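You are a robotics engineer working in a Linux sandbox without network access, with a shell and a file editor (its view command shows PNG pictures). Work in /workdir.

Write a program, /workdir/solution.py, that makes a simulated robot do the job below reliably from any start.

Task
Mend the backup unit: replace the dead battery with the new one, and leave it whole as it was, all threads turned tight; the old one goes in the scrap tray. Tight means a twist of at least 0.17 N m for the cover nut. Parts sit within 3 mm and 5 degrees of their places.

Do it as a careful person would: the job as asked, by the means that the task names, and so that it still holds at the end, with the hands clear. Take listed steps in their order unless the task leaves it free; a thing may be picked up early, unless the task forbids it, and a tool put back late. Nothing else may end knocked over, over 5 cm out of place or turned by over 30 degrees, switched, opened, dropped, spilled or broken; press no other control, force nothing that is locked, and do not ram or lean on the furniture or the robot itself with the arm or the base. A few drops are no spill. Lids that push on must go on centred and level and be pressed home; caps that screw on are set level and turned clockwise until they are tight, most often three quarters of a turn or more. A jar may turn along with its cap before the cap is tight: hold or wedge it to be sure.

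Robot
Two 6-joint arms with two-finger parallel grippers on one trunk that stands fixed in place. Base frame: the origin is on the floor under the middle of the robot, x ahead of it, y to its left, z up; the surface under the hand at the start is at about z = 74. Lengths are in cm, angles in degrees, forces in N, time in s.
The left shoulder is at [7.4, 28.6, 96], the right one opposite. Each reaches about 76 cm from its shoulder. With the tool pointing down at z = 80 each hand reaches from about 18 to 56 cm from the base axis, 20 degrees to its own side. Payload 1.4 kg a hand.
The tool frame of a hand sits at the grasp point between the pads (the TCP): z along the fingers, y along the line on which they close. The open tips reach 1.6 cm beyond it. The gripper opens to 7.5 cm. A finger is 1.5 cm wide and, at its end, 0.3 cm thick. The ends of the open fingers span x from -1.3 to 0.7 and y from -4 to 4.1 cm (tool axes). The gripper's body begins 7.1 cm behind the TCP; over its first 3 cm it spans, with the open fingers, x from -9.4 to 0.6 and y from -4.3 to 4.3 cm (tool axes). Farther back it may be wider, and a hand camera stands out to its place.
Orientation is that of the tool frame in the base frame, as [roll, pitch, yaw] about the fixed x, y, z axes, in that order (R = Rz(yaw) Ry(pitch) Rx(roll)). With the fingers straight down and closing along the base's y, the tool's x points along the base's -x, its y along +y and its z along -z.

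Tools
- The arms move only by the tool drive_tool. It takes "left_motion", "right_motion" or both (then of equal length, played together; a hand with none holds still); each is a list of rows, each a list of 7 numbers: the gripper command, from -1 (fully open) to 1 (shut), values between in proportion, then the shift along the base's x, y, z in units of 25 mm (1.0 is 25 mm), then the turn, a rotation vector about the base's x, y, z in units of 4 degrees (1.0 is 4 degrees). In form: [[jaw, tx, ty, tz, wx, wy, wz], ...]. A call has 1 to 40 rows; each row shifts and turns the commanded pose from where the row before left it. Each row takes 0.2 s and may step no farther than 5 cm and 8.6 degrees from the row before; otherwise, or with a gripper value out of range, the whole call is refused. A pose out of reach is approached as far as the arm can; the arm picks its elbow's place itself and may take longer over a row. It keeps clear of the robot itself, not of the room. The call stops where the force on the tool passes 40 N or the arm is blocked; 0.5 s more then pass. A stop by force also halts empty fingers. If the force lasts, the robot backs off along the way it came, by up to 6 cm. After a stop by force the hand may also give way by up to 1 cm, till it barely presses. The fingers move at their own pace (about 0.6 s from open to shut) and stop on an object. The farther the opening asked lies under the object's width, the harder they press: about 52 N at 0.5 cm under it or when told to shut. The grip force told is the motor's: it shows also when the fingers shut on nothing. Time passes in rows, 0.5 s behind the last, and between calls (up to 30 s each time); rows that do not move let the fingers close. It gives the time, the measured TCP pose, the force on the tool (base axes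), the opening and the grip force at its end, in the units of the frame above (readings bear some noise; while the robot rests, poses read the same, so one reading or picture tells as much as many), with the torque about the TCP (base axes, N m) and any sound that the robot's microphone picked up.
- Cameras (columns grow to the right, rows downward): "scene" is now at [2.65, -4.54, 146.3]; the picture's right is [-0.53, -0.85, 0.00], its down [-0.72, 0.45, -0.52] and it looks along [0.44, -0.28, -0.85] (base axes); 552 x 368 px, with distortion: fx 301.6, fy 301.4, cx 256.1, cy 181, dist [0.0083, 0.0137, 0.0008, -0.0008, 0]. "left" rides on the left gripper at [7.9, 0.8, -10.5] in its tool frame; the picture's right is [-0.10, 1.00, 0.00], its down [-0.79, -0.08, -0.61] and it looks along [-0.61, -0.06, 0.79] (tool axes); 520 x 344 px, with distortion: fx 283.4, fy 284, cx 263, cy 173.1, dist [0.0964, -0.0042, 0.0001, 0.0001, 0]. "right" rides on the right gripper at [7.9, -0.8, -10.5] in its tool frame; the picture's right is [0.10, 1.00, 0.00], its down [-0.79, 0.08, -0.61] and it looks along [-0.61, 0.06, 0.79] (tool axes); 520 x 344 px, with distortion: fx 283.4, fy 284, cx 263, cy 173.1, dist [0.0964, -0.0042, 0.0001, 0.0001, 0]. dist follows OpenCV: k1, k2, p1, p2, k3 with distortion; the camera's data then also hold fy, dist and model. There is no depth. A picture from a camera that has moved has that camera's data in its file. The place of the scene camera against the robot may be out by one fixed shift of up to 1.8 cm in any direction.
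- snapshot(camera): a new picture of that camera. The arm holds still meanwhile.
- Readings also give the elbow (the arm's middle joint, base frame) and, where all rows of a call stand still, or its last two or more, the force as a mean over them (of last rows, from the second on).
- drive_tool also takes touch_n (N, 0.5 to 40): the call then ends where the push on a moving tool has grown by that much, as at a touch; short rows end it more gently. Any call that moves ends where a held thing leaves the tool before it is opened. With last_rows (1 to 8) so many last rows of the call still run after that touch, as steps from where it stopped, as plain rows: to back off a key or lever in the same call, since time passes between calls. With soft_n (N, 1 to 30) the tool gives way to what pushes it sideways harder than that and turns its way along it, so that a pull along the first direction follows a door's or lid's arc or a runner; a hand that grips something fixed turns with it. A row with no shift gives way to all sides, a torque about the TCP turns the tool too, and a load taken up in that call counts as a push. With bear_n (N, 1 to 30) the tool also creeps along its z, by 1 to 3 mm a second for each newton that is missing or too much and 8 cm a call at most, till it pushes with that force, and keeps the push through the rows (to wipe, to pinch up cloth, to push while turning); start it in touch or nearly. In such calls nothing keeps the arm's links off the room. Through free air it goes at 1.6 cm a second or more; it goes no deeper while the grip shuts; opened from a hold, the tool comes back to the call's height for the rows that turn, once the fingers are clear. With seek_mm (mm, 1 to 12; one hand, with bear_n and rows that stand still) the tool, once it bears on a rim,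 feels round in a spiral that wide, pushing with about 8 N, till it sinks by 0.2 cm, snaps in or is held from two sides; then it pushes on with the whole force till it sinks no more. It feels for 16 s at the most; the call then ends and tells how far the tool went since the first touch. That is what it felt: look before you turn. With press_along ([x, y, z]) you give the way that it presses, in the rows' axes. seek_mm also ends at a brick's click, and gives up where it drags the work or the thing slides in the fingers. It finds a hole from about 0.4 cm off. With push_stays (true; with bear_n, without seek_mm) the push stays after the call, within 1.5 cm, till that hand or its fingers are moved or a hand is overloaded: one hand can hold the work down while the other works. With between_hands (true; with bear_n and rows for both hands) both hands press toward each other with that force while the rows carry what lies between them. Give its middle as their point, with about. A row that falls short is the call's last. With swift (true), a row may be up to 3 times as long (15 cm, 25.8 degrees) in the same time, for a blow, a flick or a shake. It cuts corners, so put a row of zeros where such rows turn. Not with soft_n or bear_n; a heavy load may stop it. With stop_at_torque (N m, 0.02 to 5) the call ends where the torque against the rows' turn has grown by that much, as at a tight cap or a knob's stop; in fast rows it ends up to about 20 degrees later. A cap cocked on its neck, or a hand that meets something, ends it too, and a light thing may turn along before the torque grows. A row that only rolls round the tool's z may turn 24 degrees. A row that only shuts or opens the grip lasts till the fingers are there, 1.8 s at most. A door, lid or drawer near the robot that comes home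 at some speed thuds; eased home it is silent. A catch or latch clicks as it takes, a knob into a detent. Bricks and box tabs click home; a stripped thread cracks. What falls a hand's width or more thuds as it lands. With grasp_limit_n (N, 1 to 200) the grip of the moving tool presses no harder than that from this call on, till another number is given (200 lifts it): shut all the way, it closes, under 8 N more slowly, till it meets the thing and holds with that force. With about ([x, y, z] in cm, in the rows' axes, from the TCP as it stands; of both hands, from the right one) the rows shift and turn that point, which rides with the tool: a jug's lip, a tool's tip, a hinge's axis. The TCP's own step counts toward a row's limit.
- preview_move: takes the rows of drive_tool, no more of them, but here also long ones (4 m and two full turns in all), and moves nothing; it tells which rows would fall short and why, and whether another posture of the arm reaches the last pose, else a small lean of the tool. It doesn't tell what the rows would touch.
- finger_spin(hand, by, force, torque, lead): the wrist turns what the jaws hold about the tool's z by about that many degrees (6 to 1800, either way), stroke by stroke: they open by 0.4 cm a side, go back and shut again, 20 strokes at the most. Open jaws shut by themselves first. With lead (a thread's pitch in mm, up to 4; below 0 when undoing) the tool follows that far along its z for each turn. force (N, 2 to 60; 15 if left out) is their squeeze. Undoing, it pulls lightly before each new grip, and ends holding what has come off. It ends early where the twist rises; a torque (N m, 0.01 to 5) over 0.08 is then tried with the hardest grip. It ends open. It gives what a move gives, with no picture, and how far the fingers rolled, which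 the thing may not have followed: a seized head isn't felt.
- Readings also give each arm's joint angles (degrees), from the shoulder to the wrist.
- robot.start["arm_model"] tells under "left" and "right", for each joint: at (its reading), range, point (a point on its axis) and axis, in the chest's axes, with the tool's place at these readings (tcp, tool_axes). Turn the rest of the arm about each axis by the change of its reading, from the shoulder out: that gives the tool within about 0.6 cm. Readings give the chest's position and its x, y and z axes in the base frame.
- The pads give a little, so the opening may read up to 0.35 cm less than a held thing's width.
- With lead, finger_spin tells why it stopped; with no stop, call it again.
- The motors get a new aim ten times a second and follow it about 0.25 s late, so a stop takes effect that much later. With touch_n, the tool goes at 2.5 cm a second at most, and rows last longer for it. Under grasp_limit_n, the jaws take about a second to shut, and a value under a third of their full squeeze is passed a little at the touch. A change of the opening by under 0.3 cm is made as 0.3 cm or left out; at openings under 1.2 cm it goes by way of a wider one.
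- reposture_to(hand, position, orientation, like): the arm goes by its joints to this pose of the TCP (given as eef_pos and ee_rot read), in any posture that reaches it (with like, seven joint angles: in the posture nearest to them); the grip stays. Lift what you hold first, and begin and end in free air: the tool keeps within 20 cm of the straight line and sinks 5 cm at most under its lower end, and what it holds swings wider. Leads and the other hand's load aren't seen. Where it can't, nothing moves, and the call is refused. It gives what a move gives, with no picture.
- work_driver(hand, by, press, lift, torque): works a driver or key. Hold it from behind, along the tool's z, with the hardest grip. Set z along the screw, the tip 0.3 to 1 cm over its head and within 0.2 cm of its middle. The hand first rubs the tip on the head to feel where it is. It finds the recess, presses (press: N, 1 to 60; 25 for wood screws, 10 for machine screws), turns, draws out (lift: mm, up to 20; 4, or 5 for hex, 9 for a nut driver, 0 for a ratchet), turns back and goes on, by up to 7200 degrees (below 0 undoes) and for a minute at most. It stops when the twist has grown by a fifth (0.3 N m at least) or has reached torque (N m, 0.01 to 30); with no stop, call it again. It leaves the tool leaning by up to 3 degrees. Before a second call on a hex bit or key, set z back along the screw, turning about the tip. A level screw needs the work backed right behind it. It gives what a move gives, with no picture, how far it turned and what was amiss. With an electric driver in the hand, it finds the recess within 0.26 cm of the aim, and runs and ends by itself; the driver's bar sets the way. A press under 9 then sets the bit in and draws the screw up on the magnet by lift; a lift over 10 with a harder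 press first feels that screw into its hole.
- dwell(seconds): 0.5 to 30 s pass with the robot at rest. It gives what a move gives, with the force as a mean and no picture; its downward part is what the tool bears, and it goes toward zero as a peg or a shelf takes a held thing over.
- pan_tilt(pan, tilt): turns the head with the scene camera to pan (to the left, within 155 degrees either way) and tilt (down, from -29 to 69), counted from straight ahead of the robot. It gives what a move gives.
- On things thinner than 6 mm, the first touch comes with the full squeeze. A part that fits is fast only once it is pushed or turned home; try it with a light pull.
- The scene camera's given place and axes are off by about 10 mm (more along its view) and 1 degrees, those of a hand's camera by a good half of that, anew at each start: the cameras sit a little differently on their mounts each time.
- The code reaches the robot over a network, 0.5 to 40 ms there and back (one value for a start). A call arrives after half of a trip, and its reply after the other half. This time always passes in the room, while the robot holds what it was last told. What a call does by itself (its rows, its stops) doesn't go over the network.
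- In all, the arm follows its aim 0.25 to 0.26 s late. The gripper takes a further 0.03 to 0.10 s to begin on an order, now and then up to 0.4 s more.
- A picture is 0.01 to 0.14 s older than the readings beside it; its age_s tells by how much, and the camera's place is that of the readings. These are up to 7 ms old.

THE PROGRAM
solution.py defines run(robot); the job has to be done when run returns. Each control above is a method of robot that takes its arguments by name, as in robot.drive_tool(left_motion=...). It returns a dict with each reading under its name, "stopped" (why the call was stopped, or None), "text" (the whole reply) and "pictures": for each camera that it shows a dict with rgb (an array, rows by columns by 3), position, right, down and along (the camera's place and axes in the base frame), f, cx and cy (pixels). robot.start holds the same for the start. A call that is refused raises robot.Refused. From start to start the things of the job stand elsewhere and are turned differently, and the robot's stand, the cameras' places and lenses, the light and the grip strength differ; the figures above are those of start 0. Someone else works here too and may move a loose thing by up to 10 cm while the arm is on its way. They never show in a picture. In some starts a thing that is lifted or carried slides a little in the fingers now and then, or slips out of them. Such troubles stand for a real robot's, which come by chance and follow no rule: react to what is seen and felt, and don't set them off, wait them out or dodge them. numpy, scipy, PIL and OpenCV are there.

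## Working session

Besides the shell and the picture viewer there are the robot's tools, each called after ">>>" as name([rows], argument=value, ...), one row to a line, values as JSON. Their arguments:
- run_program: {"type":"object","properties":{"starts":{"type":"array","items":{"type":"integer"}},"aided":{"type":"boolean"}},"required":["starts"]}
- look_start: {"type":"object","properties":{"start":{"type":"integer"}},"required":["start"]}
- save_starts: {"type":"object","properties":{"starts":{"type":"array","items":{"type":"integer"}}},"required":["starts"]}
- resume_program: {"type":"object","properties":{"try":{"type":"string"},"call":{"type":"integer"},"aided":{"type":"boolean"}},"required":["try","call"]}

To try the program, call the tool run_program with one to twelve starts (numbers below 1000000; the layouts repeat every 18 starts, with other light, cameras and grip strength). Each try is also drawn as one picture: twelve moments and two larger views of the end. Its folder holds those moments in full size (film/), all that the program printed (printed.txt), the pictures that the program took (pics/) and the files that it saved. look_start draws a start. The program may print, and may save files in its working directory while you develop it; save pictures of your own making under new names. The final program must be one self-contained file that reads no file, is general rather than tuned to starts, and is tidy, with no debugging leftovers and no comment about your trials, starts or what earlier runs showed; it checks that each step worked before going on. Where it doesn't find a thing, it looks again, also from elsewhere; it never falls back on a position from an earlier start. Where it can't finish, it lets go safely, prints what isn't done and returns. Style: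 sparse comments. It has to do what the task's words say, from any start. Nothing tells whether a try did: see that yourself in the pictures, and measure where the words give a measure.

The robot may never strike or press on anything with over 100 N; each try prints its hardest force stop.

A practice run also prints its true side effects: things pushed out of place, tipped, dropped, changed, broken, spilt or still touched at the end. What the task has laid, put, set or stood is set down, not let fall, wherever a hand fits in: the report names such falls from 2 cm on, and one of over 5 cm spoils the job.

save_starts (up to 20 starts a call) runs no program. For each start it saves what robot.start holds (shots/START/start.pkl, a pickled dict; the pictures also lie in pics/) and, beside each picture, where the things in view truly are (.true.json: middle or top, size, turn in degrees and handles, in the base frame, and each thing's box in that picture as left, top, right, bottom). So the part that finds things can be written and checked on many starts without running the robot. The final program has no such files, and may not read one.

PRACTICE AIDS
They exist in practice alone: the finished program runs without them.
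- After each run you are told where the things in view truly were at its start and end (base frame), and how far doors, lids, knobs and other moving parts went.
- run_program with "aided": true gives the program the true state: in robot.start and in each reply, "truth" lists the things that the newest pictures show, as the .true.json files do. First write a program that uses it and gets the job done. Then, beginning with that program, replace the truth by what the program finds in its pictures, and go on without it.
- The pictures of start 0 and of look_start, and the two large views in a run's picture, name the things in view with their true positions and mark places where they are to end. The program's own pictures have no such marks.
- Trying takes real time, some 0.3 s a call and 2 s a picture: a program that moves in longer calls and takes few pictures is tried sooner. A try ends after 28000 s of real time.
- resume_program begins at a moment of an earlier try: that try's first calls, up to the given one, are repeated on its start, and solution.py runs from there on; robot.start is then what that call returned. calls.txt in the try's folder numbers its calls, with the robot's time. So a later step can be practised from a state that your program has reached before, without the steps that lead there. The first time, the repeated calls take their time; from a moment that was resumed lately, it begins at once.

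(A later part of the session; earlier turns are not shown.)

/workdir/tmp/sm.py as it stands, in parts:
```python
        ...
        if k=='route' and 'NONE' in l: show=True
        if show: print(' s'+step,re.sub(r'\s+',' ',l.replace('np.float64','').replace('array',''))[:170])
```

```bash
cd /workdir; sed 's/np.float64//g; s/array//g; s/  */ /g' runs/058*/log.txt | grep -v -E "travel|snap" | cut -c1-170 | head -40
```

```text
46 83 restored /workdir/runs/057_start116/ck_01.pkl
46 83 === STEP 1 bring the new battery within reach cpu 0
46 83 route new battery r x3.0 yaw180 lean40/0 ->(40,2,-90) c12.7 ; l x0.0 yaw-0 lean20/0 ->(51,13,-66) c12.7
49 91 see new battery 0.40 fit 0.10 212 like -0.05 [0.58 0.26 0.24 0.08 0.01 0.01] err [-2.16 7.59 0.24 0.15]
49 91 see new battery 1.50 fit 0.22 255 like 0.24 [ 4.17 0.61 -0.08 -0.44 -0.55 2.52] err [ 1.4 7.96 -0.08 2.66]
49 91 TROUBLE the new battery is not where it was
52 98 spot new battery 0.96 (([ 62.24, -11.74, 73.77]), (-90.0)) err [-0.05 0.55 -0.23 0.87]
52 98 route new battery r x0.0 yaw180 lean30/12 ->(42,2,-60) c18.4 ; l x0.0 yaw-0 lean20/0 ->(51,13,-66) c18.4
55 108 see new battery 0.40 fit 0.81 194 like 0.68 [ 0.44 -0.07 -0.08 -0.16 0.21 -0.46] err [ 0.38 0.5 -0.08 0.41]
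60 113 reach new battery [-0.05 -0.06 -0.07 0.2 -0.37 -0.1 ]
61 115 closed 4.42 [-0.01 0.14 0.2 -0.17 0.95 0.16]
62 117 lift new battery [ 0.17 0.09 0.58 0.36 -0.64 -0.16] [-1.8 0.2 -7.9]
63 117 gauge new battery fit 0.48 150 in tool [ 0.18 -0. 0.05 -2.97 0.21 0.55] width 4.35 [61.01]
63 117 route new battery r x-0.1 yaw179 lean30/12 ->(42,2,-60) c7.4 ; l x0.0 yaw-0 lean20/0 ->(51,13,-66) c7.4
65 124 gauge new battery fit 0.47 137 in tool [ 0.02 0.01 0.04 2.63 0.44 -0.75] width 4.30 [52.77]
67 127 put new battery 0.20 [-0.05 -0.09 0.04 -0.17 0.31 -0.07] [3.6 2.7 5. ]
71 131 see new battery 0.40 fit 0.83 196 like 0.68 [-0. 0.07 0.02 -0.32 0.05 0.23] err [0.12 0.57 0.02 0.15]
71 131 route new battery l x0.0 yaw-0 lean20/0 ->(51,13,-66) c2.4
71 131 route dead battery l x0.0 yaw-0 lean40/0 ->(45,-17,-16) c5.9
71 131 route cover l x0.0 yaw-0 lean32/0 ->(50,42,0) c4.4
```

```bash
cd /workdir && ls && wc -l src/* && cat build.py && cat tmp/x_prep.py
```

```text
build.py
dev
pics
runs
shots
solution.py
src
start0
tmp
   220 src/a_geometry.py
   386 src/c_vision.py
   144 src/d_parts.py
    98 src/e_ground.py
   218 src/f_arm.py
   234 src/g_plan.py
   331 src/h_bench.py
   451 src/i_job.py
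  2082 total
import glob,sys
final='final' in sys.argv
files=sorted(glob.glob('/workdir/src/[a-y]_*.py'))+[a for a in sys.argv[1:] if a.endswith('.py')]
text=''.join(open(f).read() for f in files)
if final: text=''.join(l for l in text.splitlines(True) if not l.rstrip().endswith('#DEV'))
text=text.rstrip()+'\n'
compile(text,'solution.py','exec')
open('/workdir/dev/sol.py','w').write(text)
if 'lib' not in sys.argv: open('/workdir/solution.py','w').write(text)
print(len(text.splitlines()),'lines')




_steps = Job.steps
Job.steps = lambda self: _steps(self)[:2]
_draw = Job.draw_nearer
def _limited(self):
    self.count = getattr(self, 'count', 0) + 1
    if self.count > 6: raise Stuck('too many drags')
    _draw(self)
Job.draw_nearer = _limited
```

```bash
cd /workdir && cat src/i_job.py
```

```text
# ---------------------------------------------------------------- handling the parts

TIGHT = 0.4  # N m as read, well over what the job asks plus the joints' friction
SEARCH = [(0, 0)] * 3 + [r * rz(137.5 * k)[:2, 0] for k, r in enumerate(0.1 * np.sqrt(np.arange(1, 14)))]
SLIPS = [((0.25, 0.06, 0.25, 0.7, 2.5, 1), 1.15), ((0.9, 0.08, 0.9, 1, 3, 1.5), 1), ((0.5, 0.08, 0.5, 1, 10, 1.5), 1)]


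class Job(Bench):
    lengthwise = 1.5  # the cost of dragging a battery along its length, where the pad may slip

    def holder(self, thing):
        return next((arm for arm in self.arms if arm.load is thing), None)

    def gauge(self, arm, view):
        """Measures how the load lies in the hand: as before, shifted, or tilted between the pads."""
        self.check_load(arm)
        thing, supposed, others, found = arm.load, arm.T @ inv(arm.hold.T), self.placed(), []
        for spread, favour in [((0.6, 0.6, 0.6, 10, 3, 3), 1)] if arm.hold.skew else SLIPS:
            match = view.track(thing.shape, supposed, spread, others, arm.T)
            change = untwist(inv(arm.T) @ match.T @ arm.hold.T) / [0.9, 1, 0.9, 9, 10, 9]
            likeness = max(view.likeness(thing.shape, match.T, others), 0.05)
            found.append((favour * match.fit * match.count * likeness * np.exp(-0.03 * change @ change), match))
            keep_track(view, self, 'gauge', thing, supposed, spread, self.placed(), arm.T, match)  #DEV
        match = max(found, key=lambda f: f[0])[1]
        log('gauge', thing.name, 'fit', match.fit, match.count, 'in tool', untwist(inv(arm.T) @ match.T @ arm.hold.T), 'width', arm.width, np.array([f[0] for f in found]))  #DEV
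        if match.fit > 0.35:
            arm.hold.T = inv(match.T) @ arm.T

    def reach(self, thing, arm, grip):
        """Brings the open fingers round the thing; gives its measured pose."""
        planned_for = thing.T
        arm.grip(grip.opening)
        self.swing(arm, raised(planned_for @ grip.T, HOVER))
        seen = self.see(thing, arm.look())
        if norm(gap(planned_for, seen)[:2]) > 2:
            raise Trouble(f'the {thing.name} has moved')
        if thing.shape is NUT and not thing.inside:
            seen = pose(arm.T[:3, :3] @ grip.T[:3, :3].T, seen[:3, 3])
        T = seen @ grip.T
        if min(arm.room(T), arm.room(raised(T, HOVER))) < 1:
            thing.shun(grip)
            raise Trouble(f'the {thing.name} is out of reach')
        if norm(gap(arm.T, T)[:2]) > 0.25:
            arm.line(raised(T, HOVER - 0.7))
        arm.settle(T, 0.15)
        log('reach', thing.name, gap(arm.T, T))  #DEV
        if norm(gap(arm.T, T)[:3]) > 0.6:
            arm.line(raised(T, HOVER))
            thing.shun(grip)
            raise Trouble(f'the fingers are held off the {thing.name}')
        return seen

    def close(self, thing, arm, grip, force=200):
        arm.grip(0, grasp_limit_n=force)
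        log('closed', arm.width, gap(thing.T @ grip.T, arm.T))  #DEV
        if not -0.4 < arm.width - grip.width < 0.4 + abs(grip.skew) / 20:
            log('bad width', arm.width)  #DEV
            arm.grip(grip.opening)
            arm.line(raised(arm.T, HOVER))
            if thing.inside:
                self.check_seat(thing, arm)
            thing.shun(grip)
            raise Trouble(f'the {thing.name} was missed')

    def take(self, thing, arm, grip):
        seen = self.reach(thing, arm, grip)
        self.close(thing, arm, grip)
        self.lift(thing, arm, grip, seen)

    def lift(self, thing, arm, grip, seen):
        height = thing.lift if thing.inside or thing.astray else HOVER
        arm.load, arm.hold, arm.weight = thing, copy.copy(grip), thing.weight
        thing.inside = thing.astray = False
        above = raised(seen @ grip.T, height)
        arm.line(above, step=0.8, free=False)
        log('lift', thing.name, gap(arm.T, above), arm.reading('contact_force'))  #DEV
        if grip.skew and arm.width < grip.width + 0.15:  # the pads have turned it square to them
            arm.hold.T = pose(rx(-grip.skew) @ grip.T[:3, :3], grip.T[:3, 3] * [1, 0, 1])
        self.gauge(arm, arm.look())

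    def let_go(self, arm, height):
        thing, grip = arm.load, arm.hold
        thing.T, thing.claims = arm.T @ inv(grip.T), []
        arm.load, arm.weight = None, 0.0
        arm.relax()
        arm.grip(grip.opening)
        arm.line(raised(arm.T, height), step=1)

    def put(self, arm, target, on=None):
        """Sets the load down at the target, on the table or on a thing."""
        thing = arm.load
        self.swing(arm, raised(target @ arm.hold.T, HOVER))
        view = arm.look()
        self.gauge(arm, view)
        if on:
            self.confirm(on, view)
        T = target @ arm.hold.T
        if min(arm.room(T), arm.room(raised(T, HOVER))) < 0.5:
            raise Trouble(f'the place for the {thing.name} is out of reach')
        arm.line(raised(T, 0.7), step=1)
        for depth in np.arange(0.2, 3, 0.6):
            arm.line(raised(T, -depth), step=0.3, push=2 + thing.weight / 2)
            log('put', thing.name, depth, gap(T, arm.T), arm.reading('contact_force'))  #DEV
            if arm.T[2, 3] > T[2, 3] - depth:
                break
        self.check_load(arm)
        if arm.T[2, 3] > T[2, 3] + 1.5:
            arm.line(raised(T, HOVER + 1))
            self.bare[cells(apply(target, thing.points))] = False
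            raise Elsewhere(on) if on else Trouble(f'something lies under the {thing.name}')
        self.let_go(arm, HOVER)
        self.note(thing, thing.T)
        try:
            self.see(thing, arm.look())
        except Elsewhere:
            self.inspect(thing)

    def insert(self, arm, turn=0.0):
        """Brings the load into its guides in the unit; gives the pose of its seat."""
        thing, spin = arm.load, pose(rz(turn))
        self.swing(arm, raised(self.case.T @ thing.seat @ spin @ arm.hold.T, thing.lift))
        seat = self.case.T @ thing.seat @ spin
        point = inv(arm.hold.T)[:3, 3]

        def over(height, shift=(0, 0)):
            return pose(p=[*shift, height]) @ seat @ arm.hold.T

        def offset():
            return gap(seat, arm.T @ inv(arm.hold.T))

        def measure():
            view = arm.look()
            self.gauge(arm, view)
            return seat if thing is self.cover else self.see(self.case, view) @ thing.seat @ spin

        def entered():
            return offset()[2] < thing.entry - 0.35 and norm(offset()[:2]) < 0.6

        drift, seat = np.zeros(2), measure()
        for k, shift in enumerate(SEARCH):
            if min(arm.room(over(0)), arm.room(over(thing.entry + 1))) < 0.5:
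                raise Trouble(f'the seat of the {thing.name} is out of reach')
            arm.line(over(thing.entry + 0.9, shift), step=1)
            if k % 3 == 0:
                seat = measure()
            for _ in range(4):
                arm.nudge(over(thing.entry + 0.5, shift), point)
                log('nudged', offset())  #DEV
                if norm(offset()[:2] - shift) < 0.05:
                    break
            log('above', thing.name, k, shift, offset())  #DEV
            arm.line(over(thing.entry - 0.5, shift - drift), step=0.3, push=1)
            log('landed', offset(), arm.reading('contact_force'))  #DEV
            if not entered():
                drift = np.clip(drift + 0.7 * (offset()[:2] - shift), -0.3, 0.3)
                ring = [r * rz(60 * i)[:2, 0] for i, r in enumerate([*np.linspace(0.05, 0.25, 12), 0.15, 0])]
                arm.follow(arm.ik(np.array([over(thing.entry - 0.4, shift + s) for s in ring])), push=1)
                log('rubbed', offset(), arm.reading('contact_force'))  #DEV
            self.check_load(arm)
            if entered():
                return pose(p=[*offset()[:2], 0]) @ seat
            if offset()[2] > thing.entry + 0.9:
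                break
            if offset()[2] < thing.entry - 0.2:
                arm.line(over(thing.entry + 0.5, offset()[:2]), step=1, free=False)
        arm.line(over(thing.lift, offset()[:2]), step=1, free=False)
        raise Trouble(f'the {thing.name} does not go in')

    def fit(self, arm):
        thing = arm.load
        T = self.insert(arm) @ arm.hold.T
        arm.line(raised(T, 0.2), step=0.4, push=1)
        for push in (3, 6, 11) if thing is self.bridge else (3, 6):
            arm.line(T, push=push + thing.weight / 2)
            log('press', thing.name, push, gap(T, arm.T), arm.reading('contact_force'))  #DEV
        self.check_load(arm)
        if arm.T[2, 3] > T[2, 3] + 0.35:
            arm.line(raised(T, thing.lift), step=1, free=False)
            raise Trouble(f'the {thing.name} does not go home')
        self.let_go(arm, HOVER)
        thing.inside = True
        self.note(self.case, self.case.T)
        self.check_seat(thing, arm)

    def check_seat(self, thing, arm):
        """Raises unless the part, just let go, is seen to sit in its place."""
        for T in [None, *self.viewpoints(arm, thing.T[:3, 3], 10, 2)]:
            if T is not None:
                self.try_swing(arm, T)
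            view, seat = arm.look(), self.case.T @ thing.seat
            with contextlib.suppress(Elsewhere):
                seat = self.see(self.case, view) @ thing.seat
            match = view.track(thing.shape, seat, (0.3, 0.3, 0.3, 2, 2, 2), self.placed(thing))
            log('seat', thing.name, match.fit, untwist(inv(seat) @ match.T))  #DEV
            keep_track(view, self, 'seat', thing, seat, (0.3, 0.3, 0.3, 2, 2, 2), self.placed(thing), seat, match)  #DEV
            if match.fit > 0.4 and sits(untwist(inv(seat) @ match.T)):
                return
        thing.inside, thing.astray = False, True
        raise Elsewhere(thing)

    def plan(self, thing, goal, without=()):
        """A route to the goal: the unit, the tray or, with None, a spot on the table."""
        arm = self.holder(thing)
        claims = [claim for other in self.things if other is not thing for claim in other.claims]
        for kept_free in (claims, []):
            terrain = self.terrain(thing, *without, claims=kept_free)
            if goal is self.case:
                goals, costs = (self.case.T @ thing.seat)[None], np.zeros(1)
            elif goal is self.tray:
                goals, costs = tray_spots(self.tray.T)
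            else:
                goals, costs = terrain.spots(thing)
                costs = costs + norm(goals[:, :2, 3] - self.case.T[:2, 3]) / 30
            seated = goal is self.case and Terrain(self.bare, self.clutter, [(CASE, self.case.T)] + [
                (t.shape, t.T) for t in self.lying(thing, self.case) if not t.inside or thing is not self.new])
            route = plan_route(self.arms, terrain, thing, goals, costs, seated, goal is not None, arm and (arm, arm.hold))
            log('route', thing.name, show_route(route))  #DEV
            if route or not claims:
                break
        return route

    def carry(self, thing, leg, goal):
        arm, fitting = leg.arm, leg.final and goal is self.case
        blind = fitting and thing is self.cover  # the cover in the hand hides the unit
        if not arm.load:
            if blind:
                self.swing(arm, raised(leg.target @ leg.grip.T, HOVER))
                self.see(self.case, arm.look())
            self.take(thing, arm, leg.grip)
            if leg.grip.skew:  # how it has come to lie in the hand calls for a new plan
                return
        if not fitting:
            return self.put(arm, leg.target, goal if leg.final else None)
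        try:
            self.fit(arm)
        except Trouble as trouble:
            if not arm.load:
                raise
            log('TROUBLE in fit', trouble)  #DEV
            self.recover(trouble)
            thing.shun(leg.grip)
            self.move(thing)
            raise Trouble(f'the {thing.name} is not fitted') from trouble

    def arrived(self, thing, goal):
        if self.holder(thing) or thing.inside or thing.astray:
            return False
        return not goal or (goal is self.tray and tray_margin(inv(goal.T) @ thing.T) > -0.8)

    def move(self, thing, goal=None):
        for _ in range(8):
            if self.arrived(thing, goal):
                return
            route = self.plan(thing, goal)
            if route:
                self.carry(thing, route[0], goal)
                if route[0].final and goal is self.case:
                    return
            elif thing is self.new and not self.holder(thing) and not thing.inside:
                self.draw_nearer()
            else:
                break
        raise Trouble(f'there is no way to move the {thing.name}')

    def drag(self, arm, seen, start, end):
        """Drags the new battery by a pad pressed on its top, in stretches too short for the pad to slip off."""
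        battery, pad = self.new, [0, DRAG_OPENING / 2 * np.sign(start[2, 1]), 1.6]
        way, length, led = unit(gap(start, end)[:3]), norm(gap(start, end)[:3]), 0.0
        push = 8 + 2 * (way @ seen[:3, 0]) ** 2  # lengthwise it slides less easily
        arm.settle(raised(start, 0.7), 0.3)
        arm.line(start, step=0.3, push=7)
        log('pushed', push, gap(start, arm.T), arm.reading('contact_force'))  #DEV
        while led < length + 1.5 and gap(arm.T, end)[:3] @ way > 0.4:
            before, at = arm.T, apply(inv(seen) @ arm.T, pad)[:2]
            stretch = min(1.2, *([4.55, 1.85] - at * np.sign(way @ seen[:3, :2])))
            led += stretch
            T = pose(p=led * way) @ start
            if stretch < 0.35 or arm.room(T) < 0:
                break
            if not arm.line(T, step=0.3, push=push, pull=0.4 * push * way[:2]):
                push = max(push - 2, 6)
            log('pushed', at, led, gap(T, arm.T)[:3], arm.reading('contact_force'))  #DEV
            battery.T = battery.T @ dragged(at, 0.7 * gap(before, arm.T)[:3] @ seen[:3, :3])
            try:
                seen = self.see(battery, arm.look())
            except Elsewhere:
                break
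        arm.relax()
        if arm.T[2, 3] < start[2, 3] - 0.9:  # a fingertip that leans on the mat catches in it
            tip = pose(p=apply(arm.T, np.multiply(pad, [1, -1, 1])))
            arm.line(tip @ pose(rot(20 * unit(np.cross(UP, arm.T[:3, 2])))) @ inv(tip) @ arm.T, step=1, free=False)
        arm.line(raised(arm.T, HOVER + 1), step=1)

    def draw_nearer(self):
        battery, planned_for = self.new, self.new.T
        arm, start, end, after = plan_drag(self.arms, self.terrain(battery), battery, self.lengthwise)
        log('push', arm.name, start[:3, 3], end[:3, 3], arm.ik(start).round(), 'expect', after[:2, 3], yaw_of(after))  #DEV
        arm.grip(DRAG_OPENING)
        self.swing(arm, raised(start, HOVER))
        seen = self.see(battery, arm.look())
        if norm(untwist(inv(planned_for) @ battery.T) / [1, 1, 1, 5, 5, 5]) < 1.2:
            self.drag(arm, seen, *seen @ inv(planned_for) @ [start, end])
        arm.grip(7.5)
        self.persist(self.inspect, battery)
        log('pushed to', battery.T[:2, 3], yaw_of(battery.T))  #DEV
        if norm(gap(planned_for, battery.T)[:2]) < norm(gap(planned_for, after)[:2]) / 3:
            self.lengthwise += 4

    def prepare(self):
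        """Brings the new battery within one carry of the unit, and keeps room for the big moves."""
        removed = (*self.nuts, self.cover, self.bar, self.bridge)
        for _ in range(14):
            route = self.plan(self.new, self.case)
            if self.holder(self.new) and len(route) < 2:
                self.move(self.new)
            elif len(route) > 1:
                self.carry(self.new, route[0], self.case)
            elif route := route or self.plan(self.new, self.case, removed):
                break
            else:
                self.draw_nearer()
        else:
            raise Trouble('the new battery is out of reach')
        self.new.claims = [leg.claim(self.new) for leg in route]
        for thing, goal, without in ((self.dead, self.tray, removed), (self.cover, None, self.nuts)):
            thing.claims = [leg.claim(thing) for leg in self.plan(thing, goal, without)]

    def unscrew(self, nut):
        if nut.inside:
            stroke = plan_stroke(itertools.product(self.arms, nut.grips), self.terrain(nut), nut, nut.T)
            arm, grip, span = stroke.arm, stroke.grip, stroke.high - stroke.low
            log('stroke', arm.name, grip.lean, stroke.low, stroke.high, stroke.best)  #DEV
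            stroke.axis = self.reach(nut, arm, grip.turned(stroke.low))
            for turned in range(span, 12 * 360, span):
                self.close(nut, arm, grip, 40)
                start, end = arm.T[2, 3], stroke.at(stroke.high)
                stroke.turn(stroke.high, 12, push=-2.5)
                log('undo', turned, gap(end, arm.T), arm.reading('contact_force'), arm.reading('torque'), arm.width)  #DEV
                if (arm.T[2, 3] > start + 0.3 or turned > 5.5 * 360) and all(arm.pulls(end, height) for height in (1, 2)):
                    break
                stroke.let_go()
                stroke.axis = raised(stroke.axis, PITCH * span / 360 * (turned < 6.5 * 360))
                stroke.turn(stroke.low, 20)
                log('back', gap(stroke.at(stroke.low), arm.T))  #DEV
            else:
                arm.line(raised(arm.T, HOVER))
                raise Trouble(f'the {nut.name} does not come off')
            self.lift(nut, arm, grip, stroke.axis @ pose(rz(stroke.high)))
        self.move(nut)

    def start_nut(self, nut):
        """Brings the nut onto its stud, or the fingers round it if it is there; gives the stroke to turn it."""
        terrain, arm, yaws = self.terrain(nut), self.holder(nut), np.arange(0, 360, 15)
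        ways = [(arm, arm.hold)] if arm else list(itertools.product(self.arms, nut.grips))
        if not arm and not nut.inside:
            places = nut.T @ pose(rz(yaws))
            efforts = {(a, g): terrain.effort(a, places @ g.T, g.opening, HOVER) for a, g in ways}
            ways = [way for way in ways if efforts[way].min() < np.inf]
        stroke = plan_stroke(ways, terrain, nut, self.case.T @ nut.seat)
        arm, grip = stroke.arm, stroke.grip
        log('stroke', arm.name, grip.lean, stroke.low, stroke.high, stroke.best)  #DEV
        if nut.inside:
            stroke.axis = self.reach(nut, arm, grip.turned(stroke.best))
            return stroke
        if not arm.load:
            nut.T = places[efforts[arm, grip].argmin()]
            self.take(nut, arm, grip)
        stroke.axis, stroke.grip = raised(self.insert(arm, stroke.best) @ pose(rz(-stroke.best)), 0.5), arm.hold
        arm.load, arm.weight, nut.inside = None, 0.0, True
        self.note(self.case, self.case.T)
        return stroke

    def wrench(self, nut, stroke):
        """Gives a nut that has run down small further turns; tells whether it bears the full twist."""
        arm, start = stroke.arm, np.clip(stroke.best + 20, stroke.low + 40, stroke.high)
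        stroke.turn(start, 20)
        self.close(nut, arm, stroke.grip, 38)
        for yaw in start - np.arange(3, 46, 3):
            stroke.turn(yaw, 2, push=2.5)
            log('wrench', start - yaw, start - stroke.yaw(), arm.reading('torque'), arm.width)  #DEV
            tight = arm.reading('torque')[2] > TIGHT
            if tight:
                break
        stroke.let_go()
        return tight

    def screw(self, nut):
        if nut.astray:
            self.move(nut)
        stroke = self.start_nut(nut)
        arm, turned, stops, tight = stroke.arm, 0, 0, False
        while not tight and turned < 9 * 360 and stops < 6:
            self.close(nut, arm, stroke.grip, 30)
            start = stroke.yaw()
            stopped = not stroke.turn(stroke.low, 12, push=2.5, stop_at_torque=0.3) or arm.reading('torque')[2] > 0.3
            log('do', turned, stopped, False, gap(stroke.at(stroke.yaw()), arm.T), arm.reading('contact_force'), arm.reading('torque'), arm.width)  #DEV
            gain = max(start - stroke.yaw(), 20)
            turned, stops = turned + gain, stops + stopped
            stroke.let_go()
            stroke.axis = raised(stroke.axis, -PITCH * gain / 360 * (turned < 6.5 * 360))
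            tight = stopped and self.wrench(nut, stroke)
            if not tight:
                stroke.turn(stroke.high, 20)
        arm.line(raised(arm.T, HOVER), step=1)
        try:
            self.check_seat(nut, arm)
        except Elsewhere as trouble:
            self.recover(trouble)
            self.unscrew(nut)
            raise Trouble(f'the {nut.name} does not run down') from trouble
        if not tight:
            raise Trouble(f'the {nut.name} does not get tight')

    def stand_down(self):
        """Sets down whatever is held and takes the hands away."""
        for arm in self.arms:
            with contextlib.suppress(Trouble, Stuck):
                if arm.load:
                    self.move(arm.load)
            with contextlib.suppress(Trouble, Stuck):
                if arm.load:
                    arm.line(raised(arm.T, TABLE - (arm.T @ inv(arm.hold.T))[2, 3]), step=1, free=False, touch_n=10)
                    self.let_go(arm, HOVER)
                self.withdraw(arm)

    def steps(self):
        return [('find the things', self.survey),
                ('bring the new battery within reach', self.prepare),
                *((f'take off the {nut.name}', self.unscrew, nut) for nut in self.nuts),
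                *((f'take off the {part.name}', self.move, part) for part in (self.cover, self.bar, self.bridge)),
                ('put the dead battery in the scrap tray', self.move, self.dead, self.tray),
                *((f'fit the {part.name}', self.move, part, self.case)
                  for part in (self.new, self.bridge, self.bar, self.cover)),
                *((f'tighten the {nut.name}', self.screw, nut) for nut in self.nuts),
                ('clear the hands', self.withdraw, *self.arms)]


def run(robot):
    job = Job(robot)
    steps = job.steps()
    first = restore(job, globals())  #DEV
    for i, (_, *step) in enumerate(steps):
        if i < first: continue  #DEV
        checkpoint(job, i, _)  #DEV
        try:
            job.persist(*step)
        except (Trouble, Stuck) as trouble:
            job.stand_down()
            print(f'Stopped: {trouble}. Not done: ' + '; '.join(name for name, *_ in steps[i:]) + '.')
            return
    print('The battery is replaced and the unit is closed.')
```

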